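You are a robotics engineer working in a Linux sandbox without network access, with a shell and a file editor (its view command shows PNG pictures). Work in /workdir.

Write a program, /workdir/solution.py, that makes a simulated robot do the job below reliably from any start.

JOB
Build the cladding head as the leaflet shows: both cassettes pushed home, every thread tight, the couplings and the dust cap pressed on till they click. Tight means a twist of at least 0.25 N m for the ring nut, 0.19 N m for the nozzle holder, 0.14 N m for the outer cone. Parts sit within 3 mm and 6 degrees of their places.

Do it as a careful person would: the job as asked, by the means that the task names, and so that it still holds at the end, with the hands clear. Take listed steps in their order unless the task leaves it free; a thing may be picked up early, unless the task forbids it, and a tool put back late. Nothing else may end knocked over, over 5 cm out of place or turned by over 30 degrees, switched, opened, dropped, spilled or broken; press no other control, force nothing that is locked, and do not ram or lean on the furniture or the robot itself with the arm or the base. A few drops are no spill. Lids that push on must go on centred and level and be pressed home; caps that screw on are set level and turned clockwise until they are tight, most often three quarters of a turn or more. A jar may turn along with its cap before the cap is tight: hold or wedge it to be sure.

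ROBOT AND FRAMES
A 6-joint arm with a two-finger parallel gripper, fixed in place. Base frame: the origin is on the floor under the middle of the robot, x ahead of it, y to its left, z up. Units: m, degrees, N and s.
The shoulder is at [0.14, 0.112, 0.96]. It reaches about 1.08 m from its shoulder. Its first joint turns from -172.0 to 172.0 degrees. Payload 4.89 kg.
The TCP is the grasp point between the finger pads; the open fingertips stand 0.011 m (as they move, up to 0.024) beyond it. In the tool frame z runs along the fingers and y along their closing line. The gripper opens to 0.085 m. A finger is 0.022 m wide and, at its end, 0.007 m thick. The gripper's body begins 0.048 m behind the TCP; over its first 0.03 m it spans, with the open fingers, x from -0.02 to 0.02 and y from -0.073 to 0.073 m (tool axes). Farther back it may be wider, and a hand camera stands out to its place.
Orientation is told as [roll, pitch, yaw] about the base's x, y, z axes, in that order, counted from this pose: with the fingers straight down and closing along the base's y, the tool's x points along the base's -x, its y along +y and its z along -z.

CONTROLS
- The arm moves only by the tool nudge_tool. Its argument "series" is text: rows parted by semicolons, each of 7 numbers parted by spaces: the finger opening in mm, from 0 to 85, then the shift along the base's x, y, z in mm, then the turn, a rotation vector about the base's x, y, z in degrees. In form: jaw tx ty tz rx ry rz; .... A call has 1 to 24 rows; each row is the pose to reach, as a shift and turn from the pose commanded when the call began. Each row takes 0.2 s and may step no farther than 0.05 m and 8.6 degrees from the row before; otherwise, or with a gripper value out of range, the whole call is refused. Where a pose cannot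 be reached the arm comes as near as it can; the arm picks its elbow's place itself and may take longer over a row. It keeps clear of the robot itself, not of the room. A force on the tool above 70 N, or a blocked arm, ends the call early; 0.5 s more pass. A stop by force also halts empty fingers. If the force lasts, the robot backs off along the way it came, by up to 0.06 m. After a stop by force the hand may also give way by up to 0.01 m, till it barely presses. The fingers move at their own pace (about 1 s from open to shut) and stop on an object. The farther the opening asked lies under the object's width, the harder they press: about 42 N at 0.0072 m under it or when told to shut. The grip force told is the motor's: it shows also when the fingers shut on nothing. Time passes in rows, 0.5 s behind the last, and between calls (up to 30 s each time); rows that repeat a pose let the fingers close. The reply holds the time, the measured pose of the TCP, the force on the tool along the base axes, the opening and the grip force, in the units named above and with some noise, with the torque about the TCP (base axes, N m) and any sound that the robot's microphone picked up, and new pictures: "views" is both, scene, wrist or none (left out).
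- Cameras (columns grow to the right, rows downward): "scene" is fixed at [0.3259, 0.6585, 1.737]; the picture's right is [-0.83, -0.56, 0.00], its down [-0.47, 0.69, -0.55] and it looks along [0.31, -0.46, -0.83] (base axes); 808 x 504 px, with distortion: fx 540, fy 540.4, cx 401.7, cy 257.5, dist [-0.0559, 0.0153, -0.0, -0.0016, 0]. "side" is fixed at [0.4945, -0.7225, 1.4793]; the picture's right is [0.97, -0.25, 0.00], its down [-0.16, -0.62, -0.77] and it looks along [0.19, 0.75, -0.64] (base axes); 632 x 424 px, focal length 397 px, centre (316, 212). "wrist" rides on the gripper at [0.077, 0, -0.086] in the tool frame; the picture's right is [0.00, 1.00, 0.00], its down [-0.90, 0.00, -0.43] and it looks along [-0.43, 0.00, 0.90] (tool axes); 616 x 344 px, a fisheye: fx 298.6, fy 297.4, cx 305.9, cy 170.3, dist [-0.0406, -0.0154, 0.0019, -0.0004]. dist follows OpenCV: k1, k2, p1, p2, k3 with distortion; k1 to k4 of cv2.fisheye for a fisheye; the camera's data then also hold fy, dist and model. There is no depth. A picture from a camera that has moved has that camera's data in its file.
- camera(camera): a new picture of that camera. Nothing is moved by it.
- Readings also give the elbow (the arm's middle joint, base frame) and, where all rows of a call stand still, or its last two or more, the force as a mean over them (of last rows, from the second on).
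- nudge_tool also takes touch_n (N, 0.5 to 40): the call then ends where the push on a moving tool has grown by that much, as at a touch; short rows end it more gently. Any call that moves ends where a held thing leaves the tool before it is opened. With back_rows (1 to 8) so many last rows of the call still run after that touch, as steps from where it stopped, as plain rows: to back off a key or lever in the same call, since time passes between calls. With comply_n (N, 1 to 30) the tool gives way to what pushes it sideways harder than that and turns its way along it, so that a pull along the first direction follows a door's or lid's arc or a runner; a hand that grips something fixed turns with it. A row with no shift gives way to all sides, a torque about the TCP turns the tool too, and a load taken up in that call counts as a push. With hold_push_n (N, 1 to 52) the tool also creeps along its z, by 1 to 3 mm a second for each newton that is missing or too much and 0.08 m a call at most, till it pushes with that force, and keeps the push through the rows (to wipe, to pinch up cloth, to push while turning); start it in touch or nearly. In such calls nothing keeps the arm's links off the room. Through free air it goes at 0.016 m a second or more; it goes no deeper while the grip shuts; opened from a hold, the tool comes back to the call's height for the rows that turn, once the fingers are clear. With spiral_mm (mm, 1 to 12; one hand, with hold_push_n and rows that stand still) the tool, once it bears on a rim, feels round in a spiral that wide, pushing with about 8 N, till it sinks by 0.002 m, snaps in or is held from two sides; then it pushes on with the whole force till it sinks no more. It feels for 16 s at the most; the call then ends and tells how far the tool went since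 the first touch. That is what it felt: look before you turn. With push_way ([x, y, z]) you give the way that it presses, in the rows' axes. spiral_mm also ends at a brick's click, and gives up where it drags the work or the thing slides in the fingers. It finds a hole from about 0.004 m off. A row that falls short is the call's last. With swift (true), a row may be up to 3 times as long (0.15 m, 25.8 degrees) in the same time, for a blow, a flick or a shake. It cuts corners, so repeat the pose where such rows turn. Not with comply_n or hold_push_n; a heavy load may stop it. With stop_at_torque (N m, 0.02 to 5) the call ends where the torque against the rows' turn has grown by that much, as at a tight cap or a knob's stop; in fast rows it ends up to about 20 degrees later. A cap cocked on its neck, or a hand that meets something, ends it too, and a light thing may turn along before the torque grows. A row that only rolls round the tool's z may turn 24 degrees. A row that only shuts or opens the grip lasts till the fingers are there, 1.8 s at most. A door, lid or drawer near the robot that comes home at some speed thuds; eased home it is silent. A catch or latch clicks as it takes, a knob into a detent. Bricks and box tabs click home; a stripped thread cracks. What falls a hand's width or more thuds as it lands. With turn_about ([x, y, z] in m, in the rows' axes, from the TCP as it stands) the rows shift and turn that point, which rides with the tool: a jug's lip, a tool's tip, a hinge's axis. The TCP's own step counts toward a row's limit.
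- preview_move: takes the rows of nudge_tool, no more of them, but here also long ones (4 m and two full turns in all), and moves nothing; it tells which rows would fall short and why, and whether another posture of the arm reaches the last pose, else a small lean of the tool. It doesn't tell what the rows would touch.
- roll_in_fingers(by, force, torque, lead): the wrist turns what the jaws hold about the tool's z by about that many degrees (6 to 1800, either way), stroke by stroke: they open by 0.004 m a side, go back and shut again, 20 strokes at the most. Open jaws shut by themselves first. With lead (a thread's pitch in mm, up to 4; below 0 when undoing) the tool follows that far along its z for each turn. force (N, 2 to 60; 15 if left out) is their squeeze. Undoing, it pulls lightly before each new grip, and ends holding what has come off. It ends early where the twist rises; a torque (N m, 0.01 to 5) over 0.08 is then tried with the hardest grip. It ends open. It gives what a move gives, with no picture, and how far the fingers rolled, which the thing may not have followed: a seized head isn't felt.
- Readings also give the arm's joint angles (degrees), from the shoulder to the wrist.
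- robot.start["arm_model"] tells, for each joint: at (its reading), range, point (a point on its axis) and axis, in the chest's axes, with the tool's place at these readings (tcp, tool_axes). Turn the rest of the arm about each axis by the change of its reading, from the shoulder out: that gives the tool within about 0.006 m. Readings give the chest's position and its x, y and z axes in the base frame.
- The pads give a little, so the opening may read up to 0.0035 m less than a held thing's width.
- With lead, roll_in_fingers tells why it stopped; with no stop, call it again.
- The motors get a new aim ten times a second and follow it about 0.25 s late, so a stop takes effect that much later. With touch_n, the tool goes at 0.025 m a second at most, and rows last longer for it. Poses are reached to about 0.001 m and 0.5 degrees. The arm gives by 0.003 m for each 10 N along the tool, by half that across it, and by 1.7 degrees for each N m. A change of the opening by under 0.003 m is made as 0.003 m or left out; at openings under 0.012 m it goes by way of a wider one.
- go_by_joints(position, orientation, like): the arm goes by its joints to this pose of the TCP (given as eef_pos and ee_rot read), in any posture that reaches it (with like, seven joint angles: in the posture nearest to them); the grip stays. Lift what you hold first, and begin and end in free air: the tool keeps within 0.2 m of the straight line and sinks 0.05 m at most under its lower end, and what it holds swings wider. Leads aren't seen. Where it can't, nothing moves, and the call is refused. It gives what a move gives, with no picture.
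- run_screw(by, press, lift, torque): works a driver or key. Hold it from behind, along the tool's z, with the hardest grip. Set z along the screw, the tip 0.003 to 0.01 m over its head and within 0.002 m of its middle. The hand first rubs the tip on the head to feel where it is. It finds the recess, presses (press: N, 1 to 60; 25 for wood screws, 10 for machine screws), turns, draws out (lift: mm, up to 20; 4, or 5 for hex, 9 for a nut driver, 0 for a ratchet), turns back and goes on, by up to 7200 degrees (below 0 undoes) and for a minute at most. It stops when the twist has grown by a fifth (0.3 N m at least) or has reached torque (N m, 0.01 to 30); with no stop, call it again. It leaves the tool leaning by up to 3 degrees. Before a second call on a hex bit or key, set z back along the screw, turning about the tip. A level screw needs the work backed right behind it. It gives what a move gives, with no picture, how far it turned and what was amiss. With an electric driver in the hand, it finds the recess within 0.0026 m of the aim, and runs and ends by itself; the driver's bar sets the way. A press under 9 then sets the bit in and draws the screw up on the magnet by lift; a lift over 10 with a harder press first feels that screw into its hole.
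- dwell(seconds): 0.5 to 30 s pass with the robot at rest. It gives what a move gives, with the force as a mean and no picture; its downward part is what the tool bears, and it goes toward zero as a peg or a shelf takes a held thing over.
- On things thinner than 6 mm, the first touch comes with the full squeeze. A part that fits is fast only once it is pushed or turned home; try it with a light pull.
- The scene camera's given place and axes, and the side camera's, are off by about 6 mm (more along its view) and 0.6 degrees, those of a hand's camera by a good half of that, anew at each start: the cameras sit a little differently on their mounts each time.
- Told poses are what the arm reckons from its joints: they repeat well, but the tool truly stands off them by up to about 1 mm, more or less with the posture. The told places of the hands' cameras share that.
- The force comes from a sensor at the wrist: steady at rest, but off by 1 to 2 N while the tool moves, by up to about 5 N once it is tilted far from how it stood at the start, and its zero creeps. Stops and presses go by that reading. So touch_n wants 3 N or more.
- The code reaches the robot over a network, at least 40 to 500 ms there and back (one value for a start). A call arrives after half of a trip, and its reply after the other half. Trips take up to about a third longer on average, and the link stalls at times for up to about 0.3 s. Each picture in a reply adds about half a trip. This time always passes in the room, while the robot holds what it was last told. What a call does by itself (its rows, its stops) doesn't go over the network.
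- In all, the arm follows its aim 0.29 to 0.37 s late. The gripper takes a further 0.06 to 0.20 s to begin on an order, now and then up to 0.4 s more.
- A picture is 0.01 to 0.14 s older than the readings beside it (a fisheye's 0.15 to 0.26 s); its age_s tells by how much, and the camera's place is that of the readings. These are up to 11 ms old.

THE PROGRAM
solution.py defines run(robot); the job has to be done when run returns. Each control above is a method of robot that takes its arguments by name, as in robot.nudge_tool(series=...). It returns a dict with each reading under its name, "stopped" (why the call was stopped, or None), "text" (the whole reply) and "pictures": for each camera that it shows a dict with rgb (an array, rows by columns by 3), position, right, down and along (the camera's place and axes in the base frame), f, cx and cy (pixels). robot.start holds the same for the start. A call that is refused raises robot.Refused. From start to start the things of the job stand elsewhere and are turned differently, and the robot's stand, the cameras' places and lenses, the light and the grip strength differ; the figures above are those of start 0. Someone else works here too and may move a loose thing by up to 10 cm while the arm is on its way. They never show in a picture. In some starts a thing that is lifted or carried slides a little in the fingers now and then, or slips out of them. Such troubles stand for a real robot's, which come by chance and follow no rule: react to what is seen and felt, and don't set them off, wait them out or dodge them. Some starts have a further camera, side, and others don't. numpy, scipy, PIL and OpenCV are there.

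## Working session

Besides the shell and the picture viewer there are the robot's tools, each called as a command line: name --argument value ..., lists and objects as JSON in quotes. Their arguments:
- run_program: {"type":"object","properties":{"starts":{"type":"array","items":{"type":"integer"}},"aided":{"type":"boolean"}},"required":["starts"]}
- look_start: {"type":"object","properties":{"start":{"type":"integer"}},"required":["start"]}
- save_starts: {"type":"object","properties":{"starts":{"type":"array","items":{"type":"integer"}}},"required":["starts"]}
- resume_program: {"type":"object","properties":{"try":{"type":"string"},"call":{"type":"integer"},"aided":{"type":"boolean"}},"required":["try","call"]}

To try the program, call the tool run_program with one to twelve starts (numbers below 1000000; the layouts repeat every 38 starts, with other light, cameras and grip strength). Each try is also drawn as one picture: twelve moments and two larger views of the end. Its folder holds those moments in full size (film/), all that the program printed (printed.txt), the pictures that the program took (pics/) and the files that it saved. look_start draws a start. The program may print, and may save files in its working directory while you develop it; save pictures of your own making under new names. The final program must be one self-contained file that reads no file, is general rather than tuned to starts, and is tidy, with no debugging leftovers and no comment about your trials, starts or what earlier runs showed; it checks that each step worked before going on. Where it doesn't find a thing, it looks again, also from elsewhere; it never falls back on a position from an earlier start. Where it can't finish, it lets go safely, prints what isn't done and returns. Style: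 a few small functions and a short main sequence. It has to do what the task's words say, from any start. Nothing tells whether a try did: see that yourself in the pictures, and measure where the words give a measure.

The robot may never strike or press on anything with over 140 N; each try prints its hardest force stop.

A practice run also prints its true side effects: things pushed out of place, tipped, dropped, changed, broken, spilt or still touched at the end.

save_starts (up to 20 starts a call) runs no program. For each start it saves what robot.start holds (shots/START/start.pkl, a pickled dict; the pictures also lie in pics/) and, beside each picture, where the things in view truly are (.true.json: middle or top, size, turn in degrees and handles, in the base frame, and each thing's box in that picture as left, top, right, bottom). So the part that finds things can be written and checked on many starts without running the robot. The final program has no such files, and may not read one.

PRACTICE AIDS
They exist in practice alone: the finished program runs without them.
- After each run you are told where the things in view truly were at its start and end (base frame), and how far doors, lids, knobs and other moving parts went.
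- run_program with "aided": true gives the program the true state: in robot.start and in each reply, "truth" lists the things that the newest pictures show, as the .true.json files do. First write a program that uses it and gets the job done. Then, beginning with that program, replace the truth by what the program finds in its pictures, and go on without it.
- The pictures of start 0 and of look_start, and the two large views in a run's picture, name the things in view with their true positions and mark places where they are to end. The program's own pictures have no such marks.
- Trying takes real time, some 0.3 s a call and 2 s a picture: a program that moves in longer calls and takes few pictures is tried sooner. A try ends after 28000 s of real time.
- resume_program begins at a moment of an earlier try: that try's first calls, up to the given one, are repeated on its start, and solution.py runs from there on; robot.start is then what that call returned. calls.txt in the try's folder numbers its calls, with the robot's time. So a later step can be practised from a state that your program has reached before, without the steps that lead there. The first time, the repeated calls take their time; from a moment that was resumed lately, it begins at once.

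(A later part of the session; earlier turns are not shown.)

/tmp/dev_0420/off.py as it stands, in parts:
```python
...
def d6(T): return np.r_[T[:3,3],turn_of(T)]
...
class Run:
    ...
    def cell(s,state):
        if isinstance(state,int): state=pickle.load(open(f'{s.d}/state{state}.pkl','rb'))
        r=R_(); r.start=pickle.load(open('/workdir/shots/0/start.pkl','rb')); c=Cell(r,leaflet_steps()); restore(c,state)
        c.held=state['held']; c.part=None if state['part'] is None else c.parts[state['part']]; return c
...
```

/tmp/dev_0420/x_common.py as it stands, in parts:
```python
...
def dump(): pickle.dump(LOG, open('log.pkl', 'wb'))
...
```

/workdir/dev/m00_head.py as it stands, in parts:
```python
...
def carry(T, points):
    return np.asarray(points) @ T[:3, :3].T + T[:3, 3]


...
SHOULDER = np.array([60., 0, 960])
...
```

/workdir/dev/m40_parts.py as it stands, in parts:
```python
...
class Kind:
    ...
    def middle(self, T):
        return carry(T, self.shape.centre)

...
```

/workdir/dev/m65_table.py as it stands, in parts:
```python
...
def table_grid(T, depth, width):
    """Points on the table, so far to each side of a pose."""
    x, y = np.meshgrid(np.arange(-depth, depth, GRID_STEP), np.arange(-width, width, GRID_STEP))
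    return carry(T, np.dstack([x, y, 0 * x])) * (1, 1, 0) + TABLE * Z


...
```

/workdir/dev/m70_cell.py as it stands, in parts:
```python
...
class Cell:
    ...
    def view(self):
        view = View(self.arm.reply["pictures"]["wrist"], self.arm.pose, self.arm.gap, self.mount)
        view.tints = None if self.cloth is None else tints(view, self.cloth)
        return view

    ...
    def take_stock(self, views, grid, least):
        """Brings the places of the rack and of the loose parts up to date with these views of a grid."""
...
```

```bash
cd /workdir/dev; cat m70_cell.py; cat m60_find.py
```

```text
# ---------------------------------------------------------------- the cell

class Part:
    """A part, where it is, and how it goes onto the body.

    It is brought to its seat, a pose on the body, against its way, a direction in the body's axes.
    At its entry distance along that way it is clear of everything. Fastening takes it on by its
    depth, till it clicks or takes its torque.
    """

    def __init__(self, kind, seat=None, entry=0., way=Z, slack=2., depth=0., torque=0., clicks=False):
        self.kind, self.seat, self.entry, self.way, self.slack = kind, seat, entry, way, slack
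        self.depth, self.torque, self.clicks = depth, torque, clicks
        self.stand_off = max(entry + 12, 48 if kind is JET else 32)
        self.pose = self.last_seen = self.outlook = None
        self.on_body, self.fitted, self.moves = False, False, 0

    def thing(self):
        return self.kind.shape, self.pose

    def lose(self, near=None):
        self.last_seen = self.kind.middle(self.pose) if near is None else near
        self.pose, self.on_body = None, False


class Cell:
    """The arm, the part that it holds, and what it knows of the things round it."""

    def __init__(self, robot, parts):
        self.arm, self.parts, self.rack = Arm(robot), parts, Part(RACK)
        self.mount, self.body, self.leaflet, self.cloth, self.spots = NOMINAL_MOUNT, None, None, None, None
        self.part = self.grasp = self.held = None

    def loose(self):
        return [part for part in self.parts if not part.on_body and part is not self.part]

    def way(self, part):
        return self.body[:3, :3] @ part.way

    def home(self, part):
        return self.body @ pose(-part.depth * part.way) @ part.seat

    def room(self, *without, fitted=()):
        """The room without some parts, and with others as if they were on the body already."""
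        things = [(BODY_AND_PLATE, self.body), (LEAFLET, self.leaflet)]
        things += [(part.kind.shape, self.home(part)) if part in fitted else part.thing()
                   for part in (self.rack, *self.parts) if part not in (self.part, *without)]
        return Room(np.vstack([carry(T, shape.skin) for shape, T in things if T is not None]), self.arm.barred)

    def go(self, T, jaw=None, **options):
        """Takes the hand, and what it holds, to a pose by a free way."""
        boxes = hand_boxes(max(jaw or 0, self.arm.gap))
        if self.part:
            skin = carry(self.held, self.part.kind.shape.skin)
            skin[:, 1] = abs(skin[:, 1])
            boxes = np.r_[boxes, [[skin.min(0), skin.max(0)]]]
        margin, stations = (carrying_route if self.part else route)(self.room(), self.arm.aim, T, boxes)
        if margin < -15:
            self.arm.bar(T)
            raise Trouble("no free way for the arm")
        if not self.arm.sweep(stations, jaw=jaw, **options):
            if self.part and not self.arm.holds():
                raise Trouble(f"the {self.part.kind.name} slipped out")
            self.arm.bar(T)
            raise Trouble("the arm was stopped on its way")

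    def view(self):
        view = View(self.arm.reply["pictures"]["wrist"], self.arm.pose, self.arm.gap, self.mount)
        view.tints = None if self.cloth is None else tints(view, self.cloth)
        return view

    def look_from(self, T, jaw=None):
        self.go(T, jaw, rest=3, views="wrist")
        return self.view()

    def gaze(self, place, heading, distance, lean=0):
        """A view of a place from about this heading, distance and lean of the hand."""
        room, boxes, choices = self.room(), hand_boxes(85), []
        headings = [heading + a for a in (0, 30, -30, 60, -60, 100, -100, 140, -140)] + [heading_of(place - SHOULDER)]
        for farther, leaning, towards in itertools.product((0, 60, 130), (0, 15, 30), headings):
            T = tool_at(place, towards, leaning) @ pose(-carry(NOMINAL_MOUNT, (distance + farther) * Z))
            choices.append((farther / 2 + 1.5 * abs(leaning - lean) + abs(wrapped(towards - heading)) / 2, T))
        free = [T for _, T in sorted(choices, key=lambda choice: choice[0])
                if joints_for(T, 3) is not None and heights(T, boxes).min() > 70 and room.clearance(T, boxes) > 25]
        if not free:
            raise Trouble("no place to look from")
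        open_views = (T for T in free if room.in_sight((T @ self.mount)[:3, 3], place + 15 * Z))
        return self.look_from(next(open_views, free[0]), 85)

    def lookout(self, views, known=(), subject=None, body=BODY):
        """Masks the fixed things and the known parts; with a subject, only those that hide some of it."""
        screens = [(body, self.body), (LEAFLET, self.leaflet)]
        screens += [part.thing() for part in self.parts if part.on_body or part in known]
        if subject is not None:
            screens = [(shape, T) for shape, T in screens
                       if any(shape.hides(carry(inv(T), view.eye), carry(inv(T), subject)).any() for view in views)]
        greys = [(BODY_AND_PLATE, self.body)] + [self.rack.thing()] * (self.rack.pose is not None)
        return Lookout(views, screens, greys)

    # finding things

    def find_body(self):
        """Looks round from high up till the body shows."""
        for far, azimuth in itertools.product((520, 400), (0, -45, 45, -90, 90)):
            T = tool_at(SHOULDER + far * turn(azimuth * Z)[:3, 0] + 230 * Z, azimuth, 12)
            self.arm.sweep([joints_for(self.arm.aim, -8), joints_for(T)], jaw=85, rest=3, views="wrist")
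            self.body = find_body(self.view())
            if self.body is not None:
                self.leaflet = self.body @ shift(50)
                return
        raise Trouble("the body was not found")

    def tour(self, twist):
        """Views of the whole table, and of the body from all sides."""
        stops = [(-110, -400), (-110, -135), (-110, 135), (-110, 400), (130, 400), (130, -400)]
        views = [self.gaze(carry(self.body, (x, y, 0)), heading_of(self.body[:3, 0]) + twist, 375) for x, y in stops]
        height = 270 if any(part.fitted for part in self.parts if part.kind is HOLDER) else 215
        poses = [self.body @ turn((heading + twist / 3) * Z) @ tool_at((-20, 0, height), 0)
                 for heading in range(-130, 131, 65)]
        return views + [self.look_from(T) for T in poses if joints_for(T) is not None]

    def survey(self):
        """Finds the body, the camera's place on the hand, the leaflet, the rack and the parts."""
        self.find_body()
        views = self.tour(0)
        seen = [T for T in map(find_body, views[-5:]) if T is not None] or [self.body]
        rough = pose(np.mean(seen, 0)[:3, 3], between(seen[0], seen[-1], .5)[:3, :3])
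        self.body, self.mount = calibrate(rough, views)
        if np.median([edge_match(BODY, self.body, view, [view.hand]) for view in views[-5:]]) < .5:
            raise Trouble("the body doesn't look as it should")
        self.cloth = table_colour(self.body, views)
        for view in views:
            view.tints = tints(view, self.cloth)
        self.leaflet = find_leaflet(self.body, views)
        grid = table_grid(self.body, 340, 660)
        inland = cv2.erode(self.lookout(views).table_top(grid), np.ones((49, 49)))
        self.spots = grid[::10, ::10][inland[::10, ::10] > 0, :2]
        self.take_stock(views, grid, .4)

    def take_stock(self, views, grid, least):
        """Brings the places of the rack and of the loose parts up to date with these views of a grid."""
        before, self.rack.pose = self.rack.pose, None
        rack, = self.lookout(views).find([RACK], grid, .4 if before is None else .65)
        self.rack.pose = before if rack is None else rack
        self.note_gone(views)
        for body, level in ((BODY, grid), (POST_AND_PORTS, table_grid(self.body, 50, 95) + 66 * Z)):
            missing = [part for part in self.loose() if part.pose is None]
            if missing:
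                lookout = self.lookout(views, [part for part in self.loose() if part not in missing], body=body)
                for part, T in zip(missing, lookout.find([part.kind for part in missing], level, least)):
                    if T is not None:
                        part.pose, part.last_seen = self.supported(part.kind, T), None

    def note_gone(self, views):
        """Forgets the loose parts that these views show not to be where they were."""
        lookout = self.lookout(views)
        for part in (part for part in self.loose() if part.pose is not None):
            middle = part.kind.middle(part.pose)
            numbers = [n for n, view in enumerate(views)
                       if norm(view.eye - middle) < 400 and lookout.visible(part.kind, middle, n) > .9]
            if numbers and lookout.likeness(part.kind, part.pose, numbers, JIGGLES).max() < .2:
                room = self.room(part)
                if any(room.in_sight(views[n].eye, middle) for n in numbers):
                    part.lose()

    def supported(self, kind, T):
        """Corrects a pose for what bears the part: a hole of the rack, or a ledge that it lies or leans on."""
        middle, ledges = kind.middle(T), [(self.body, (52, 104), 10), (self.body, (38, 82), 66)]
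        if self.rack.pose is not None:
            ledges.append((self.rack.pose, (45, 91), 20))
            hole = min(carry(self.rack.pose, RACK_HOLES), key=lambda p: norm(p - middle))
            if kind is JET and T[2, 2] > .9 and norm((hole - middle)[:2]) < 20:
                return pose(hole - 15.5 * Z)
        ledges = [ledge for ledge in ledges if TABLE + ledge[2] < middle[2] + 15]
        flat = onto_ledges(kind, kind.settled(T), ledges)
        if kind.lift(flat) < 1 or kind.middle(flat)[2] < middle[2] - 3:
            return T
        tips = [(onto_ledges(kind, pose(middle) @ turn(angle * turn(heading * Z)[:3, 0]) @ pose(-middle) @ flat, ledges),
                 angle) for angle in range(0, 31, 2) for heading in heading_of(T[:3, 2]) + np.arange(0, 360, 15)]
        return min(tips, key=lambda tip: kind.middle(tip[0])[2] + .06 * tip[1])[0]

    def search(self, wanted):
        """Looks for missing parts where they were last; for the wanted one also all over the table."""
        for part in self.loose():
            if part.pose is None and part.last_seen is not None:
                place, part.last_seen = part.last_seen * (1, 1, 0) + TABLE * Z, None
                views = [self.gaze(place, heading_of(place - SHOULDER) + twist, 300) for twist in (-70, 0, 70)]
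                self.take_stock(views, table_grid(pose(place), 240, 240), .45)
        for twist, least in ((40, .45), (-40, .35), (0, .3)):
            if wanted.pose is None:
                self.take_stock(self.tour(twist), table_grid(self.body, 400, 700), least)
        if wanted.pose is None:
            raise DeadEnd(f"the {wanted.kind.name} was not found")

    def confirm(self, part, T, view):
        """The pose of a part, fitted to a close view; None if it is not lying about as at T."""
        kind, lying = part.kind, abs(T[2, 2]) < .9
        lookout = self.lookout([view], subject=carry(T, kind.shape.skin[::9]))
        slack, fits = np.array([3, 3, 0, 0, 0, 5 * bool(kind.period or lying)]), []
        for guess in [T, *kind.lookalikes(T)]:
            seen = fit(kind.shape, guess, [view], slack, others=[view.hand], reaches=WIDE_REACHES)
            match, likeness = edge_match(kind.shape, seen, view, [view.hand]), lookout.likeness(kind, seen, [0])[0]
            fits.append((match + likeness + .08 * (guess is T), match, likeness, seen))
        _, match, likeness, seen = max(fits, key=lambda entry: entry[0])
        return seen if match > .35 and likeness > .3 and match + likeness > .9 else None

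    def sighting_on_body(self, part, home, view):
        """The pose along a part's way to its home that a view bears out best."""
        kind, way, best = part.kind, self.way(part), NOTHING
        others = [view.hand, (BODY, self.body), *(other.thing() for other in self.parts if other.fitted)]
        for far in np.arange(0, part.depth + part.entry, 5):
            guess = pose(far * way) @ home
            frame = pose(kind.middle(guess), Rotation.align_vectors([way], [Z])[0].as_matrix())
            seen = fit(kind.shape, guess, [view], np.array([.3, .3, 3, .5, .5, .5]), frame, others, WIDE_REACHES[2:])
            score = edge_match(kind.shape, seen, view, others) + colour_share(kind, seen, view, others) / 2
            if score > best.score + .08:
                best = Sighting(score, kind, pose(way * ((seen - home)[:3, 3] @ way)) @ home)
        return best

    def free_spots(self, part):
        """Two places where a part can be set down out of the way and within easy reach."""
        points, radius = np.c_[self.spots, 0 * self.spots[:, 0] + TABLE + 15], part.kind.shape.radius
        x, y, _ = carry(inv(self.body), points).T
        free = self.room(part).tree.query(points)[0]
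        free = np.minimum(free, np.hypot(x, y) - 110)
        if not all(other.fitted for other in self.parts if other.kind in (LENS, WINDOW)):
            free = np.minimum(free, np.hypot(y, (x + 130).clip(max=0)) - 40)
        merit = free.clip(max=90 + radius) - abs(norm(self.spots - SHOULDER[:2], axis=1) - 620) / 8 - abs(y) / 30
        merit[free < radius + 20] = -np.inf
        first = self.spots[np.argmax(merit)]
        return [first, self.spots[np.argmax(merit - 100 * (norm(self.spots - first, axis=1) < 120))]]


# ---------------------------------------------------------------- finding the body

def port_marks(view, colour):
    """Places, level with the body's top, of the spots of a port's colour on a dark ground."""
    rgb = cv2.GaussianBlur(view.rgb, (0, 0), 0.8) + 6
    channel = (RED, GREEN, BLUE).index(colour)
    rest = np.delete(rgb, channel, 2)
    vivid = (rgb[..., channel] > 1.55 * rest.min(2)) & (rgb[..., channel] > (1.6, 1.12, 1.35)[channel] * rest.max(2))
    _, _, stats, middles = cv2.connectedComponentsWithStats(vivid.astype(np.uint8))
    middles = middles[(stats[:, 4] > 8) & (stats[:, 4] < 4000)]
    return view.on_level(middles, TABLE + 66)


def find_body(view):
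    """The body's pose, from its three coloured ports on its dark top; None if they don't show."""
    ports = np.array([T[:3, 3] for T in PORTS.values()])
    top = np.array([(x, y, 66) for x in (-28, -14, 14, 28) for y in range(-42, 43, 12)])
    found = []
    for marks in itertools.product(*(port_marks(view, colour) for colour in PORTS)):
        if norm(marks[0] - marks[1]) > 55 or norm(marks[0] - marks[2]) > 150:
            continue
        marks = np.array(marks)
        a, b = ((p - p.mean(0)) @ (1, 1j, 0) for p in (ports, marks))
        T = pose(marks.mean(0)) @ turn(np.angle(b @ a.conj(), deg=True) * Z) @ pose(-ports.mean(0))
        misfit = norm(carry(T, ports) - marks, axis=1).max()
        shade = np.median(sample(view.rgb, view.project(carry(T, top))[None]).mean(-1))
        if misfit < 8 and shade < 0.65 * np.median(view.rgb) and norm(T[:2, 3]) < 1150:
            found.append((misfit, T))
    return min(found, key=lambda c: c[0], default=(0, None))[1]


def calibrate(body, views):
    """Fits the body's pose and the camera's place on the hand together, to views from several sides."""
    firmness = np.diag(1 / np.array([10, 10, .4, .03, .03, 3, 4, 4, 4, .5, .5, .5]) ** 2)
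    step = np.zeros(12)
    for reach in (10, 8, 6, 4, 3, 2, 1.5, 1, 1, 0):
        place, mount, terms = nudged(body, step[:6]), nudged(NOMINAL_MOUNT, step[6:]), []
        for view in views:
            view.remount(mount)
            if reach:
                points, slopes, *rest = edge_terms(BODY_AND_PLATE if reach > 3 else BODY, place, view, reach, [view.hand])
                terms.append((np.c_[motion_rows(points, slopes, place), -motion_rows(points, slopes, view.pose)], *rest))
        if reach:
            step += robust_step(*map(np.concatenate, zip(*terms)), reach, firmness, step)
    return place, mount
```

```bash
cd /workdir/dev; cat m65_table.py; cat resurvey.py mkd.sh mkf.sh
```

```text
# ---------------------------------------------------------------- finding things on the table

# Log red/green, log blue/green, least and greatest log brightness, all against the table top.
LOOKS = {STEEL: (.11, -.09, -.6, .65), DARK: (.09, -.07, -1.9, -.6), WHITE: (.14, -.15, -.1, .7),
         YELLOW: (.35, -1, -1.1, .3), ORANGE: (.83, -.6, -1.1, .2), RED: (1.13, -.14, -1.2, .1),
         GREEN: (-.74, -.62, -1.2, .1), BLUE: (-.31, .46, -1.5, 0), BROWN: (.46, -.62, -1.3, -.45),
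         BRASS: (.24, -.62, -1, .5), COPPER: (.47, -.34, -1, .5), CLOTH: (0, 0, -.6, .4)}
Sighting = namedtuple("Sighting", "score kind pose")
NOTHING = Sighting(0, None, None)
GRID_STEP = 2.5
JIGGLES = np.array(list(itertools.product((-3, 0, 3), (-3, 0, 3), (0,))))


def table_grid(T, depth, width):
    """Points on the table, so far to each side of a pose."""
    x, y = np.meshgrid(np.arange(-depth, depth, GRID_STEP), np.arange(-width, width, GRID_STEP))
    return carry(T, np.dstack([x, y, 0 * x])) * (1, 1, 0) + TABLE * Z


def table_colour(body, views):
    """The colour of the table top round the body."""
    around = carry(body, [(x, y, 0) for x in range(-220, 0, 10) for y in range(-400, 400, 10)])
    return np.median(np.concatenate([sample(view.rgb, view.project(around)[None])[0, view.shows(view.project(around))]
                                     for view in views]), axis=0)


def tints(view, cloth):
    """For each colour, a picture that tells from 0 to 1 how well each pixel fits it."""
    def features(gain):
        red, green, blue = np.log(cv2.GaussianBlur(view.rgb, (0, 0), .6) / np.float32(cloth * gain) + .06).T
        return ((red - green) + 1j * (blue - green)).T, (red + green + blue).T / 3

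    chroma, light = features(1)
    chroma, light = features(np.exp(np.median(np.r_[light[(abs(chroma) < .04) & (abs(light) < .5)], .06]) - .06))
    found = {}
    for colour, (red, blue, darkest, brightest) in LOOKS.items():
        hue = complex(red, blue)
        off = (chroma - hue) * np.exp(-1j * np.angle(hue))
        along = .09 if colour == DARK else max(.04, .36 * abs(hue))
        across = .09 if colour == DARK else .035 + .1 * abs(hue)
        shade = np.maximum(darkest - light, light - brightest).clip(0) / .2
        found[colour] = (np.clip(2 - np.hypot(off.real / along, off.imag / across), 0, 1) * (1 - shade).clip(0)).astype("f")
    return found


def paint(shape, T, view, corner, size, zoom=1):
    """The colours (-1 for none) that a shape shows in a window of the picture."""
    eye = carry(inv(T), view.eye)
    front = np.flatnonzero(shape.fronts(eye))
    front = front[np.argsort(-norm(shape.faces[front].mean(1) - eye, axis=1))]
    corners, shares = shape.faces[front, :, None], np.arange(0, 1, .125 if shape.radius > 75 else 1)[:, None]
    rims = (corners + shares * (np.roll(corners, -1, 1) - corners)).reshape(len(front), 4 * len(shares), 3)
    rims = ((view.project(carry(T, rims)) - corner + .5) * zoom - .5) * 8
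    image = np.full(np.flip(size) * zoom, -1, np.int8)
    for rim, colour in zip(rims.astype(np.int32), shape.colours[front].tolist()):
        cv2.fillPoly(image, [rim], colour, shift=3)
    return image


def uncovered(view, things):
    """1 for the pixels that show none of these things, else 0."""
    rows, columns = np.indices(view.rgb.shape[:2])
    free = view.shows(np.dstack([columns, rows]), 1)
    for shape, T in things:
        free &= paint(shape, T, view, (0, 0), view.size) < 0
    return cv2.erode(free.astype("f"), np.ones((5, 5)))


def look_up(image, view, points):
    pixels = view.project(points)
    return sample(image, pixels.reshape(-1, pixels.shape[-2], 2), cv2.INTER_LINEAR).reshape(pixels.shape[:-1])


def colour_share(kind, T, view, others):
    """How well the picture has a part's colour where the part would show between the other things."""
    points = carry(T, kind.shape.skin[::1 + len(kind.shape.skin) // 300])
    points = points[view.shows(view.project(points))]
    for shape, place in [(kind.shape, T), *others]:
        points = points[~shape.hides(carry(inv(place), view.eye), carry(inv(place), points))]
    return look_up(view.tints[kind.colour], view, points[None]).sum() / (len(points) + 1) if len(points) else 0


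def find_leaflet(body, views):
    """The pose of the leaflet that leans behind the body: table outside its rim, and none inside."""
    def rim(inset):
        flat = [(y, inset) for y in range(-200, 201, 20)] + [(s * (210 - inset), h) for s in (1, -1) for h in range(20, 160, 20)]
        return np.array([(h / 2 if h > 0 else h, y, max(0, .87 * h), 1) for y, h in flat])

    T, free = body @ shift(160), [uncovered(view, [view.hand, (BODY_AND_PLATE, body)]) for view in views]
    for step, counts in ((12, (11, 8, 6)), (5, (3, 3, 3)), (2, (3, 3, 3))):
        trials = np.array([T @ shift(step * x, step * y) @ turn(step * a / 4 * Z)
                           for x, y, a in itertools.product(*(range(-n, n + 1) for n in counts))])
        inner, outer = (np.swapaxes(trials @ rim(s * (step + 1)).T, 1, 2)[..., :3] for s in (1, -1))
        contrast = sum((look_up(mask * (view.tints[CLOTH] - .5), view, outer)
                        - look_up(mask * (view.tints[CLOTH] - .5), view, inner)).sum(1) for view, mask in zip(views, free))
        T = trials[np.argmax(contrast)]
    return T


def onto_ledges(kind, T, ledges):
    """A part's pose lifted or let down onto the table and the ledges: (pose, half sizes, height)."""
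    points = carry(T, kind.shape.skin)
    ground = [height * (abs(carry(inv(place), points)[:, :2]) < sizes).all(1) for place, sizes, height in ledges]
    return shift(z=(TABLE + np.max(ground, axis=0, initial=0) - points[:, 2]).max()) @ T


class Lookout:
    """Finds parts in a set of views, with what stands in front of the table masked out."""

    def __init__(self, views, screens, greys):
        self.views = views
        self.clear = [uncovered(view, [view.hand, *screens]) for view in views]
        self.clear_of_grey = [mask * uncovered(view, greys) for view, mask in zip(views, self.clear)]

    def masks(self, colour):
        return self.clear_of_grey if colour in (STEEL, DARK, WHITE) else self.clear

    def chart(self, colour, grid, pixels):
        """How well the colour fits at each point of a grid, in the views that show it best."""
        total, weights = 0, 1e-3
        for view, mask, spots in zip(self.views, self.masks(colour), pixels):
            weight = sample(mask, spots, cv2.INTER_NEAREST) * (300 ** 2 / ((grid - view.eye.astype("f")) ** 2).sum(-1)) ** 2
            total, weights = total + weight * sample(view.tints[colour], spots, cv2.INTER_LINEAR), weights + weight
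        return (total / weights).astype("f")

    def visible(self, kind, place, number):
        """The share of a part at this place that one of the views would show."""
        ball = place + min(kind.shape.radius, 40) * .7 * np.r_[np.eye(3), -np.eye(3)][None]
        return look_up(self.masks(kind.colour)[number], self.views[number], ball).mean()

    def best_views(self, kind, place):
        merits = [self.visible(kind, place, n) / norm(place - view.eye) ** 2 for n, view in enumerate(self.views)]
        return [n for n in np.argsort(merits)[::-1][:3] if merits[n] > .15 * max(merits)]

    def likeness(self, kind, T, numbers, slides=np.zeros((1, 3))):
        """Overlap, from 0 to 1, of a part's colours with those in the pictures, for each slide of its pose."""
        shared, union, centre = 0, .1, kind.middle(T)
        for n in numbers:
            view, mask = self.views[n], self.masks(kind.colour)[n]
            moves = view.project(centre + slides) - view.project(centre)
            margin = int(abs(moves).max()) + 2
            outline = view.project(carry(T, kind.shape.faces[::3, 0]))
            corner = np.floor(outline.min(0)).astype(int) - 8
            size = np.ceil(outline.max(0)).astype(int) + 9 - corner
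            colours = paint(kind.shape, T, view, corner, size, 3)
            layers = {c: cv2.resize((colours == c).astype("f"), tuple(size), interpolation=cv2.INTER_AREA)
                      for c in set(kind.shape.colours) - {GLASS, CLOTH}}
            whole = sum(layers.values())
            around = cv2.dilate(whole, np.ones((11, 11))) - cv2.dilate(whole, np.ones((3, 3)))
            around *= max(1, 2 * whole.sum() / (around.sum() + 1))
            window = np.dstack(np.meshgrid(*(np.arange(c - margin, c + s + margin) for c, s in zip(corner, size))))
            seen = sample(mask, window, cv2.INTER_NEAREST)

            def overlap(image, layer):
                sums = cv2.matchTemplate(image, layer, cv2.TM_CCORR) / (whole.sum() + 1)
                return sample(sums, (moves + margin)[None], cv2.INTER_LINEAR)[0]

            fits = {c: seen * sample(view.tints[c], window, cv2.INTER_NEAREST) for c in layers}
            shared = shared + sum(overlap(fits[c], layers[c]) for c in layers)
            union = union + overlap(seen, whole) + overlap(fits[kind.colour], around)
        return shared / union

    def sighting(self, kind, rest, spot):
        """The pose of a part that rests in this way near a spot and best fits the colours in the pictures."""
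        numbers, trials = self.best_views(kind, spot + 14 * Z), [NOTHING]
        across = np.linspace(-13.5, 13.5, 19) * max(1, kind.shape.radius / 40)
        slides = np.array(list(itertools.product(across, across, (0, 5, 10, 14, 20))))
        for heading in range(0, kind.period or (360 if abs(rest[2, 2]) < .9 else 1), 15) if numbers else ():
            T = turn(heading * Z) @ rest
            T = pose(spot - (*kind.middle(T)[:2], TABLE)) @ T
            scores = self.likeness(kind, T, numbers, slides) - .03 * (slides[:, 2] > 0) - .001 * slides[:, 2]
            trials.append(Sighting(scores.max(), kind, pose(slides[np.argmax(scores)]) @ T))
        return max(trials, key=score_of)

    def level(self, grid):
        return grid.astype("f"), [view.project(grid).astype("f") for view in self.views]

    def table_top(self, grid):
        """1 for the points of a grid that lie on the table, else 0."""
        cloth = self.chart(CLOTH, *self.level(grid)) > .5
        regions, sizes = cv2.connectedComponentsWithStats(cloth.astype(np.uint8))[1:3]
        rim = cv2.convexHull(cv2.findNonZero((regions == np.argmax(np.r_[0, sizes[1:, 4]])).astype(np.uint8)))
        return cv2.fillConvexPoly(np.zeros(cloth.shape, np.uint8), rim, 1)

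    def sightings(self, kinds, grid, least):
        """What each kind of part looks like at the places on the table where its colour stands out."""
        levels = [self.level(grid + height * Z) for height in (9, 27)]
        on_table = self.table_top(grid) if grid[0, 0, 2] == TABLE else np.ones(grid.shape[:2], np.uint8)
        ground = cKDTree(grid[on_table > 0, :2])
        for kind in dict.fromkeys(kinds):
            size = kind.shape.radius / GRID_STEP
            blobs = np.max([cv2.GaussianBlur(chart, (0, 0), .45 * size) - cv2.GaussianBlur(chart, (0, 0), 1.1 * size)
                            for chart in (self.chart(kind.colour, *level) for level in levels)], axis=0)
            peaks = (blobs == cv2.dilate(blobs, np.ones((5, 5)))) & (blobs * cv2.dilate(on_table, np.ones((9, 9))) > .008)
            for spot in grid[peaks][np.argsort(-blobs[peaks])[:4 if kind.period == 360 else 12]]:
                for sighting in (self.sighting(kind, rest, spot) for rest in kind.rests):
                    if sighting.score > least and ground.query(kind.middle(sighting.pose)[:2])[0] < 8:
                        yield self.rated(kind, self.refined(kind, sighting.pose))

    def refined(self, kind, T):
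        """The pose fitted to the part's edges; flat on the table unless the pictures show otherwise."""
        views = [self.views[n] for n in self.best_views(kind, kind.middle(T))] or self.views
        lying = abs(T[2, 2]) < .9
        frame = pose(kind.middle(T), turn(heading_of(T[:3, 2]) * Z)[:3, :3])
        free = fit(kind.shape, T, views, np.array([2, 2, 3, .01, 8 * lying, 8]), frame, reaches=(3, 2, 2, 1.5, 1, 1))
        if len(views) > 1 and (kind.lift(free) > 3 or angle_between(free[:3, 2], Z) - angle_between(T[:3, 2], Z) > 7):
            return free
        return fit(kind.shape, kind.grounded(T), views, np.array([2, 2, 0, 0, 0, 8]), frame, reaches=(3, 2, 2, 1.5, 1, 1))

    def rated(self, kind, T):
        """A sighting scored by its colours and its edges together."""
        numbers = self.best_views(kind, kind.middle(T)) or [0]
        edges = np.mean([edge_match(kind.shape, T, self.views[n]) for n in numbers])
        return Sighting(.6 * self.likeness(kind, T, numbers)[0] + .4 * edges - .025 * (T[2, 2] < -.9), kind, T)

    def find(self, kinds, grid, least):
        """A pose, or None, for each of these kinds of part; no two of them at one place."""
        places = []
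        for sighting in sorted((s for s in self.sightings(kinds, grid, least) if s.score > least), key=score_of)[::-1]:
            rivals = next((place for place in places if overlapping(place[0], sighting)), None)
            places.append([sighting]) if rivals is None else rivals.append(sighting)
        places += [[]] * len(kinds)
        table = [[next((s for s in place if s.kind is kind), NOTHING) for place in places] for kind in kinds]
        chosen = linear_sum_assignment([[s.score for s in row] for row in table], maximize=True)[1]
        return [row[n].pose for row, n in zip(table, chosen)]


def overlapping(a, b):
    """Whether two sightings can't both be right."""
    (middle_a, skin_a), (middle_b, skin_b) = (
        (s.kind.middle(s.pose)[:2], carry(s.pose, s.kind.shape.skin)[:, :2]) for s in (a, b))
    close = min(norm(middle_a - middle_b) - 9, norm(skin_a - middle_b, axis=1).min(), norm(skin_b - middle_a, axis=1).min()) < 3
    return close and (a.kind.colour == b.kind.colour or max(a.kind.shape.radius, b.kind.shape.radius) > 21)
exec(open('/workdir/dev/sim.py').read())
for name in sys.argv[1:]:
    r=Run(name); e=[e for e in r.events if e['tag']=='stock'][0]; c=r.cell(e['state']); t=time.time()
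    views=[r.view(n,True) for n in e['views']]; c.take_stock(views,table_grid(c.body,340,660),.4); print(name,'%.0fs'%(time.time()-t))
    print(' | '.join('%s %s'%(p.kind.name.split()[0][:5],'None' if p.pose is None else '%.0f %.0f %.1f t%.0f h%.0f'%(*p.kind.middle(p.pose),angle_between(p.pose[:3,2],Z),heading_of(p.pose[:3,2 if abs(p.pose[2,2])<.9 else 0]))) for p in c.parts))
    print('  ',' | '.join(simulate(c)))
#!/bin/bash
# debug build; arguments: python list of the part numbers to install (or None), extra files to append
cd /workdir/dev; O=${1:-None}; shift
(cat m[0-9]*.py; sed '/^exec(open/d' x_debug.py | sed "s#^ONLY = None#ONLY = $O#"; cat x_patches.py "$@") > ../solution.py; python3 -m py_compile ../solution.py && rm -rf ../__pycache__
#!/bin/bash
cd /workdir/dev; cat m[0-9]*.py > ../solution.py; python3 -m py_compile ../solution.py && rm -rf ../__pycache__
```

```bash
cd /workdir/dev; cat sim.py off.py x_debug.py x_patches.py
```

```text
exec(open('/workdir/dev/off.py').read())
cv2.setNumThreads(1)
def offline_cell(body,leaf,rp,P):
    r=R_(); r.start=pickle.load(open('/workdir/shots/0/start.pkl','rb')); c=Cell(r,leaflet_steps()); c.body,c.leaflet,c.rack.pose=body,leaf,rp
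    for p,T in zip(c.parts,P): p.pose=c.supported(p.kind,T)
    c.spots=carry(body,[(x,y,0) for x in range(-230,330,25) for y in range(-560,560,25)])[:,:2]
    return c
def lean(T): return '%.0f%s'%(angle_between(T[:3,2],-Z),'u' if T[2,0]>0 else 'd')
def simulate(c):
    out=[]
    for part in c.parts:
        moves=[]
        for _ in range(8):
            sort_jets(c)
            try: _,p,g,seat=next_move(c,part); seat=seat is put_on
            except Trouble as e: out.append('FAIL '+str(e)); break
            if g.score<-.5 or not seat: out.append(('' if seat else 'STAGE ')+p.kind.name.split()[0 if p.kind not in (JET,CARRIER,NUT) else 1][:6]+' %.1f'%g.score+(' %s/%s'%(lean(g.start@g.hold.tool),lean(g.goal@g.hold.tool)) if g.score<0 or not seat else ''))
            if seat: part.pose=g.goal; break
            p.pose=p.kind.settled(g.goal); p.moves+=1
        part.fitted=part.on_body=True; part.pose=c.home(part)
    return out
def from_truth(n):
    body=pickle.load(open('/workdir/dev/bodies.pkl','rb'))[n]; body=body[0] if isinstance(body,tuple) else body
    yaw=heading_of(body[:3,0])
    if abs(yaw)<10: body=shift(round(body[0,3]/25)*25,round(body[1,3]/25)*25,740)
    else: body=shift(body[0,3],body[1,3],740)@turn(np.sign(yaw)*45*Z)
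    tr=truth(n); P=[]; extra=iter([(-200,-200),(-200,300),(-220,50),(-220,-100),(-220,150),(-220,-300)])
    for p in leaflet_steps():
        k=p.kind; t=next((t for t in tr if t['name']==k.name),None)
        if t is None: P.append(k.grounded(body@shift(*next(extra)))); continue
        tr.remove(t); R=turn((t['yaw']+(180 if t['tilt']>45 else 90 if k.period==360 else 0))*Z)@turn(t['tilt']*Y)
        P.append(pose(1000*np.array(t['centre'])-k.middle(R))@R)
        if k.lift(P[-1])<1.5: P[-1]=k.grounded(P[-1])
    return body,body@shift(175),body@shift(0,-330),P
if sys.argv[0].endswith('sim.py'):
    for n in map(int,sys.argv[1:]):
        t=time.time(); out=simulate(offline_cell(*(pickle.load(open(f'/tmp/found{n}.pkl','rb')) if os.path.exists(f'/tmp/found{n}.pkl') else from_truth(n)))); print(n,'%.0fs'%(time.time()-t),' | '.join(out),flush=True)
import pickle,sys,time,json,glob,os
for m in sorted(glob.glob('/workdir/dev/m[0-9]*.py')): exec(compile(open(m).read(),m,'exec'))
exec(open('/workdir/dev/truth.py').read())
_s=open('/workdir/dev/tools.py').read(); exec(_s[_s.index('np.set_printoptions'):_s.index('def fit_dims')])
class R_: pass
def logviews(path,mount=NOMINAL_MOUNT):
    out=[]
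    for e in pickle.load(open(path,'rb')):
        r=R_(); r.start=e['r']; a=Arm(r); v=View(e['pic'],a.pose,a.gap,mount); v.tag=e['tag']; v.e=e; out.append(v)
    return out
def bgr(v): return np.clip(v.rgb,0,255).astype(np.uint8)[...,::-1].copy()
def d6(T): return np.r_[T[:3,3],turn_of(T)]
def draw(v,items,im=None):
    im=bgr(v) if im is None else im
    for k,(sh,T) in enumerate(items):
        for x,y in v.project(carry(T,sh.edge_points[sh.outline(carry(inv(T),v.eye))])): cv2.circle(im,(int(x*4),int(y*4)),2,(0,255,0),-1,cv2.LINE_AA,2)
    return im
STARTS=(1,4,6,14,15,22,23,30)
NAMES='STEEL DARK WHITE YELLOW ORANGE RED GREEN BLUE BROWN BRASS COPPER GLASS CLOTH'.split()
def load_start(n):
    body,M=pickle.load(open('/workdir/dev/cal.pkl','rb'))[n]
    return body,logviews(f'/workdir/runs/016_start{n}/log.pkl',M)
def render_full(shape,T,v):
    eye=carry(inv(T),v.eye); f=np.flatnonzero(shape.fronts(eye)); f=f[np.argsort(-norm(shape.faces[f].mean(1)-eye,axis=1))]
    im=np.full(v.rgb.shape[:2],255,np.uint8)
    for q,c in zip(np.round(v.project(carry(T,shape.faces[f]))*8).astype(np.int32),shape.colours[f]): cv2.fillConvexPoly(im,q,int(c),shift=3)
    return im
_s=open('/workdir/dev/x_debug.py').read(); exec(_s[_s.index('def crop'):_s.index('def snap')]); exec(_s[_s.index('def restore'):_s.index('def event')])
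class Run:
    def __init__(s,name):
        s.d=glob.glob(f'/workdir/runs/{name}')[0]; s.events=pickle.load(open(s.d+'/events.pkl','rb')); s.v={e['view']:e for e in s.events if e['tag']=='view'}
        s.last=[e for e in s.events if 'state' in e][-1]['state']
    def cell(s,state):
        if isinstance(state,int): state=pickle.load(open(f'{s.d}/state{state}.pkl','rb'))
        r=R_(); r.start=pickle.load(open('/workdir/shots/0/start.pkl','rb')); c=Cell(r,leaflet_steps()); restore(c,state)
        c.held=state['held']; c.part=None if state['part'] is None else c.parts[state['part']]; return c
    def view(s,n,tint=False):
        p=dict(s.v[n]['pic'],rgb=cv2.imread(s.d+'/views/%d.png'%n)[...,::-1])
        v=View(p,s.v[n]['tool'],s.v[n]['gap'],s.last['mount']); v.n=n
        if tint: v.tints=tints(v,s.last['cloth'])
        return v
def label(im,t): cv2.putText(im,t,(3,12),0,0.42,(0,0,0),3); cv2.putText(im,t,(3,12),0,0.42,(255,255,255),1); return im
def show(ims,cols=6):
    ims=list(ims); ims+=[ims[0]*0]*(-len(ims)%cols); cv2.imwrite('/workdir/v/a.png',np.vstack([np.hstack(ims[i:i+cols]) for i in range(0,len(ims),cols)]))


# ================================================================ development aids (not part of the final program)
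import pickle, time, os, traceback
np.set_printoptions(precision=2, suppress=True, linewidth=200)
ONLY = None
TRACE = open('trace.txt', 'w'); EVENTS = []; IMS = []; G = {}
def log(*a): print(*a, file=TRACE, flush=True)
def d6(T): return np.r_[T[:3, 3], turn_of(T)]
PLAIN = ('clock','eef_pos','ee_rot','wrist_force','mean force','wrist_torque','finger_gap','finger_force','joint angles','elbow',"joints allow a turn about the tool's z of",'chest position','chest axes')
class Proxy:
    def __init__(s, robot, n=0): s.r=robot; s.start=robot.start; s.Refused=robot.Refused; s.n=n; s.clock=0; s.pics=0
    def __getattr__(s, name):
        f=getattr(s.r,name)
        def g(**kw):
            c=G.get('c'); spy='truth' in s.start and c and c.part and name=='nudge_tool' and G.get('spy')
            if spy: kw['views']='wrist'
            try: r=f(**kw)
            except s.Refused as e: log('      REFUSED', name, kw, e); raise
            s.n+=1; s.clock=r.get('clock',0); s.pics+=bool(r.get('pictures'))
            extra=[l for l in r['text'].split('\n') if l.split(':')[0] not in PLAIN+('stops so far',)]
            opt=' '.join('%s=%s'%(k,v) for k,v in kw.items() if k not in ('series','views','push_way'))
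            F=np.array(r['wrist_force'])
            line=' | '.join(extra).replace("; the commanded pose now lies on the row's line, as far along as the tool got",'').replace('the force on the tool changed by as much as was asked','touch')
            log('      %s[%d] %s %s p %s gap %.1f/%s g %.0f F %s %s'%('!' if extra else ' ',s.n,name[:5],opt,np.round(1000*np.array(r['eef_pos']),1),1000*r['finger_gap'],kw.get('series','-').split()[0][:4],r['finger_force'],F,line))
            if spy:
                B=pose(1000*np.array(r['eef_pos']),Rotation.from_euler('xyz',r['ee_rot'],degrees=True).as_matrix())@DOWN; k=c.part.kind; m=k.middle(B@c.held)
                for t in r.get('truth',[]):
                    if t['name']==k.name and norm(1000*np.array(t['centre'])-m)<25: log('         TRUE off',1000*np.array(t['centre'])-m,'tilt',t['tilt'],'yaw',t['yaw'],'belief tilt %.1f'%angle_between((B@c.held)[:3,2],Z),'hand heading %.0f'%heading_of(B[:3,2]))
            return r
        return g
def crop(view,items,centre,half,size=260,gain=1.2):
    d=unit(centre-view.eye); r=unit(np.cross(d,view.pose[:3,1])); u=np.cross(r,d)
    g=np.linspace(-half,half,size); A,B=np.meshgrid(g,-g)
    im=np.clip(sample(view.rgb,view.project(centre+A[...,None]*r+B[...,None]*u))*gain,0,255).astype(np.uint8)[...,::-1].copy()
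    for k,(sh,T) in enumerate(items):
        P=carry(T,sh.edge_points[sh.outline(carry(inv(T),view.eye))])-view.eye
        P=P[P@d>1]; P=P*(norm(centre-view.eye)/(P@d))[:,None]
        for x,y in zip(P@r,P@u): cv2.circle(im,(int(round(((x+half)/(2*half)*(size-1))*4)),int(round(((half-y)/(2*half)*(size-1))*4))),2,[(0,255,0),(255,0,255),(0,255,255)][k%3],-1,cv2.LINE_AA,2)
    return im
def snap(view,kind,T,label):
    im=crop(view,[(kind.shape,T)],kind.middle(T),kind.shape.radius*1.15+10); label='%d %s'%(view.n,label)
    cv2.putText(im,label,(3,12),0,0.42,(0,0,0),3); cv2.putText(im,label,(3,12),0,0.42,(255,255,255),1)
    os.makedirs('snaps',exist_ok=True); cv2.imwrite('snaps/%03d_%04d.jpg'%(len(IMS),view.n),im); IMS.append(1)
def state(c):
    return dict(mount=c.mount,body=c.body,leaflet=c.leaflet,cloth=c.cloth,spots=c.spots,rack=c.rack.pose,held=c.held,part=None if c.part is None else c.parts.index(c.part),
                parts=[{k:v for k,v in vars(p).items() if k not in ('kind','seat','way','entry','slack','outlook','depth','torque','clicks','stand_off')} for p in c.parts],aim=c.arm.aim,jaw=c.arm.jaw,n=c.arm.robot.n,clock=c.arm.robot.clock)
def restore(c,s):
    c.mount,c.body,c.leaflet,c.cloth,c.spots,c.rack.pose=(s[k] for k in ('mount','body','leaflet','cloth','spots','rack'))
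    for p,d in zip(c.parts,s['parts']): vars(p).update(d)
    c.arm.aim,c.arm.jaw,c.arm.robot.n=s['aim'],s['jaw'],s['n']
def event(tag,view,**kw): EVENTS.append(dict(tag=tag,view=view.n,state=state(G['c']),**kw))
def patch(owner,name):
    def deco(f):
        orig=globals()[name] if owner is None else getattr(owner,name)
        def g(*a,**k): return f(orig,*a,**k)
        if owner is None: globals()[name]=g
        else: setattr(owner,name,g)
    return deco
def lean(T): return '%.0f%s'%(angle_between(T[:3,2],-Z),'u' if T[2,0]>0 else 'd')
def where(c,p,T=None):
    T=p.pose if T is None else T
    return 'None' if T is None else '(%.0f %.0f %.1f t%.0f h%.0f)'%(*p.kind.middle(T),angle_between(T[:3,2],Z),heading_of(T[:3,2 if abs(T[2,2])<.9 else 0]))
exec(open('/workdir/dev/x_patches.py').read())
@patch(Cell,'view')
def _(orig,c):
    v=orig(c); v.n=c.arm.robot.n; EVENTS.append(dict(tag='view',view=v.n,tool=v.tool,gap=c.arm.gap,pic={k:x for k,x in c.arm.reply['pictures']['wrist'].items() if k!='rgb'}))
    os.makedirs('views',exist_ok=True); cv2.imwrite('views/%d.png'%v.n,v.rgb.astype(np.uint8)[...,::-1]); return v
@patch(Cell,'survey')
def _(orig,c):
    if c.arm.reply['clock']>1:
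        import glob
        for f in sorted(glob.glob('/workdir/runs/*/state*.pkl'),reverse=True):
            s=pickle.load(open(f,'rb'))
            if abs(s.get('clock',c.arm.reply['clock'])-c.arm.reply['clock'])<.5 and norm((s['aim']-c.arm.pose)[:3,3])<2.5: log('RESUMED',f); return restore(c,s)
        raise SystemExit('no state')
    t=time.process_time(); orig(c); log('SURVEY %.0fs body'%(time.process_time()-t),d6(c.body),'mount',d6(inv(NOMINAL_MOUNT)@c.mount),'leaf',d6(inv(c.body)@c.leaflet)[[0,1,5]],'rack',where(c,c.rack))
    for p in c.parts: log('   ',p.kind.name,where(c,p))
@patch(Cell,'take_stock')
def _(orig,c,views,grid,least):
    before=[p.pose for p in c.parts]; r=c.rack.pose; EVENTS.append(dict(tag='stock',view=views[-1].n,views=[v.n for v in views],state=state(c),grid=grid[[0,-1]][:,[0,-1]],shape=grid.shape,least=least)); orig(c,views,grid,least)
    if r is None: return
    log('  STOCK of %d views'%len(views),'rack',where(c,c.rack))
    for p,T in zip(c.parts,before):
        if T is not p.pose or T is None:
            log('  SEARCHED',p.kind.name,where(c,p))
            if p.pose is not None: snap(min(views,key=lambda v:norm(v.eye-p.kind.middle(p.pose))),p.kind,p.pose,'found')
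@patch(Part,'lose')
def _(orig,p,*a): log('  LOST',p.kind.name,traceback.extract_stack()[-3].name); orig(p,*a)
@patch(Cell,'confirm')
def _(orig,c,part,T,view):
    seen=orig(c,part,T,view); k=part.kind; S=T if seen is None else seen; event('confirm',view,part=c.parts.index(part),T=T,seen=seen)
    m=edge_match(k.shape,S,view,[view.hand]); l=c.lookout([view],subject=carry(T,k.shape.skin[::9])).likeness(k,S,[0])[0]
    log('  confirm',k.name,'NO' if seen is None else k.middle(seen)-k.middle(T),turn_of(S@inv(T)),'match %.2f like %.2f'%(m,l)); snap(view,k,S,'conf %s %.2f %.2f'%('NO'*(seen is None),m,l)); return seen
@patch(None,'next_move')
def _(orig,c,part):
    t=time.process_time(); EVENTS.append(dict(tag='plan',view=c.arm.robot.n,state=state(c),part=c.parts.index(part))); m=orig(c,part); g=m.grasp
    log(' PLAN %.1fs'%(time.process_time()-t),m.part.kind.name,'seat' if m.act is put_on else m.act.__name__.upper()+' '+where(c,m.part,g.goal),'%.2f'%m.score,'%.2f'%g.score,lean(g.start@g.hold.tool),lean(g.goal@g.hold.tool),'w %.0f open %.0f'%(g.hold.width,g.opening),'from',where(c,m.part)); return m
@patch(None,'look_in_hand')
def _(orig,c,T):
    h=c.held; orig(c,T); v=c.view(); k=c.part.kind; event('hand',v,before=h,middle=c.grasp.hold.middle); A=v.tool@h; frame=v.tool@pose(carry(h,c.grasp.hold.middle))
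    seen=fit(k.shape,A,[v],np.array([2,.3,2,.5,3,.5]),frame,[v.hand],WIDE_REACHES); m=edge_match(k.shape,seen,v,[v.hand])
    log('  in hand',d6(inv(frame)@seen@inv(A)@frame),'match %.2f'%m,'' if np.allclose(h,c.held,atol=1e-3) else 'CHANGED %s'%d6(inv(frame)@v.tool@c.held@inv(A)@frame)); snap(v,k,v.tool@c.held,'hand %.2f'%m)
@patch(None,'left_to_go')
def _(orig,c):
    r=orig(c)
    if G.get('left')!=r: log('   left %.1f'%r,d6(inv(c.grasp.goal)@c.arm.pose@c.held))
    G['left']=r; return r
@patch(Cell,'sighting_on_body')
def _(orig,c,part,home,view):
    r=orig(c,part,home,view); event('seated',view,part=c.parts.index(part),home=home); S=home if r.pose is None else r.pose; off=(S-home)[:3,3]@c.way(part)
    log('  seated',part.kind.name,'%.2f'%off,'score %.2f'%r.score); snap(view,part.kind,S,'seat %.1f s%.2f'%(off,r.score)); return r
@patch(None,'advance')
def _(orig,c,part):
    try: orig(c,part)
    except Trouble as e:
        log('  TROUBLE',repr(e))
        if not isinstance(e,Changed): print('  trouble at %d:'%c.arm.robot.n,e)
        raise
@patch(None,'install')
def _(orig,c,part):
    if part.fitted or (ONLY and c.parts.index(part) not in ONLY): return
    i=c.parts.index(part); log('== %d %s call %d t %.0f'%(i,part.kind.name,c.arm.robot.n,c.arm.robot.clock)); pickle.dump(state(c),open('state%d.pkl'%i,'wb')); orig(c,part)
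@patch(None,'build')
def _(orig,c): G['c']=c; orig(c)
@patch(None,'run')
def _(orig,robot):
    t=time.time(); p=Proxy(robot)
    try: orig(p)
    except Exception: log(traceback.format_exc()); raise
    finally: pickle.dump(EVENTS,open('events.pkl','wb')); print('calls',p.n,'clock %.0f real %.0f cpu %.0f'%(p.clock,time.time()-t,time.process_time()))
@patch(None,'line_up')
def _(orig,c,*a): G['spy']=True; orig(c,*a)
@patch(None,'fasten')
def _(orig,c): G['spy']=False; orig(c)
```

```bash
cd /workdir; dev/mkd.sh None; wc -l solution.py; OMP_NUM_THREADS=1 timeout 500 python3 dev/resurvey.py 023_start37
```

```text
1956 solution.py
023_start37 24s
lens 727 455 747.5 t0 h99 | windo 841 83 747.5 t0 h-6 | red 970 -75 747.9 t90 h13 | blue 930 65 747.9 t90 h29 | green 977 -17 747.9 t90 h-125 | insul 603 538 745.0 t0 h0 | cooli 688 609 751.0 t0 h-0 | space 718 722 745.0 t0 h0 | jet 864 457 754.9 t0 h0 | gas 945 563 745.0 t0 h-0 | ring 639 283 747.0 t0 h0 | nozzl 623 401 754.0 t0 h-0 | inner 927 -3 758.3 t0 h0 | outer 722 352 751.6 t110 h-80 | powde 914 241 763.8 t0 h0 | powde 731 217 763.8 t0 h-0 | powde 980 54 763.8 t0 h-0 | powde 713 106 763.7 t0 h0 | dust 810 -260 746.9 t0 h0
   STAGE red 1.0 10d/10d | STAGE blue 1.1 0d/0d | FAIL no way to get hold of the gas diffuser | STAGE outer 1.1 0d/0u | STAGE outer -0.6 50d/60u
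```

```bash
cd /workdir; cat > /tmp/t37.py <<'E'
exec(open('/workdir/dev/sim.py').read())
r=Run('023_start37'); e=[e for e in r.events if e['tag']=='stock'][0]; c=r.cell(e['state'])
views=[r.view(n,True) for n in e['views']]; c.take_stock(views,table_grid(c.body,340,660),.4)
pickle.dump((c.body,c.leaflet,c.rack.pose,[p.pose for p in c.parts]),open('/tmp/found37.pkl','wb'))
print(d6(c.body),d6(c.leaflet))
for p in c.parts: print(p.kind.name,carry(inv(c.body),p.kind.middle(p.pose)), norm(p.kind.middle(p.pose)[:2]-SHOULDER[:2]))
E
OMP_NUM_THREADS=1 python3 /tmp/t37.py; ls runs/023_start37 runs/023_start37/film; ls /tmp/found*
```

```text
[825.14 249.65 740.16  -0.01  -0.     0.  ] [1025.1   260.96  740.17   -0.01   -0.      4.25]
lens cassette [-97.95 205.37   7.37] 807.5683313284535
window cassette [  15.93 -166.47    7.32] 785.5057252048931
red coupling [ 144.96 -324.95    7.67] 913.2337733257108
blue coupling [ 104.47 -184.59    7.69] 872.061509595987
green coupling [ 151.68 -266.39    7.67] 916.9917834400935
insulator ring [-222.57  288.29    4.88] 764.0164808653177
cooling jacket [-136.62  359.78   10.89] 875.4350504608414
spacer ring [-107.13  472.33    4.9 ] 976.8208817080665
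jet carrier [ 39.33 207.38  14.78] 925.2189922867274
gas diffuser [120.35 313.14   4.87] 1049.1880111736134
ring nut [-186.08   33.68    6.85] 644.6528092228906
nozzle holder [-202.42  151.85   13.87] 691.2529622630884
inner cone [ 101.77 -252.83   18.06] 866.9332267986326
outer cone [-102.95  102.07   11.43] 749.7890548869708
powder jet [88.63 -8.78 23.59] 887.1031576970515
powder jet [-93.96 -32.71  23.59] 705.3719136314037
powder jet [ 155.02 -196.14   23.56] 921.7292998281692
powder jet [-111.87 -143.19   23.58] 661.900920793033
dust cap [ -14.74 -509.3     6.69] 794.0932908407001
runs/023_start37:
calls.txt
events.pkl
film
film.png
pics
printed.txt
snaps
solution.py
state0.pkl
state1.pkl
state2.pkl
state3.pkl
state4.pkl
state5.pkl
state6.pkl
state7.pkl
state8.pkl
state9.pkl
trace.txt
views

runs/023_start37/film:
00_0s.png
01_18s.png
02_45s.png
03_87s.png
04_135s.png
05_164s.png
06_208s.png
07_250s.png
08_313s.png
09_368s.png
10_458s.png
11_527s.png
/tmp/found1.pkl
/tmp/found14.pkl
/tmp/found15.pkl
/tmp/found22.pkl
/tmp/found23.pkl
/tmp/found30.pkl
/tmp/found37.pkl
/tmp/found4.pkl
/tmp/found6.pkl
```

look_start --start 37

```text
clock: 0.0
eef_pos: [0.4019, 0.2262, 1.1463]
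ee_rot: [0.0, 0.0, 0.0]
wrist_force: [0.0, 0.0, 0.0]
wrist_torque: [0.0, 0.0, 0.0]
finger_gap: 0.0851
finger_force: 0.0
joint angles: [14.4, -14.2, 0.0, 101.8, 87.6, 90.0, 14.5]
elbow: [-0.043, -0.019, 1.372]
chest position: [-0.0001, 0.0001, 0.9599]
chest axes: [[1.0, 0.0, 0.0], [0.0, 1.0, 0.0], [0.0, 0.0, 1.0]]
pictures: runs/024_start37/pics/000_scene.png, runs/024_start37/pics/000_wrist.png, runs/024_start37/pics/000_side.png
```

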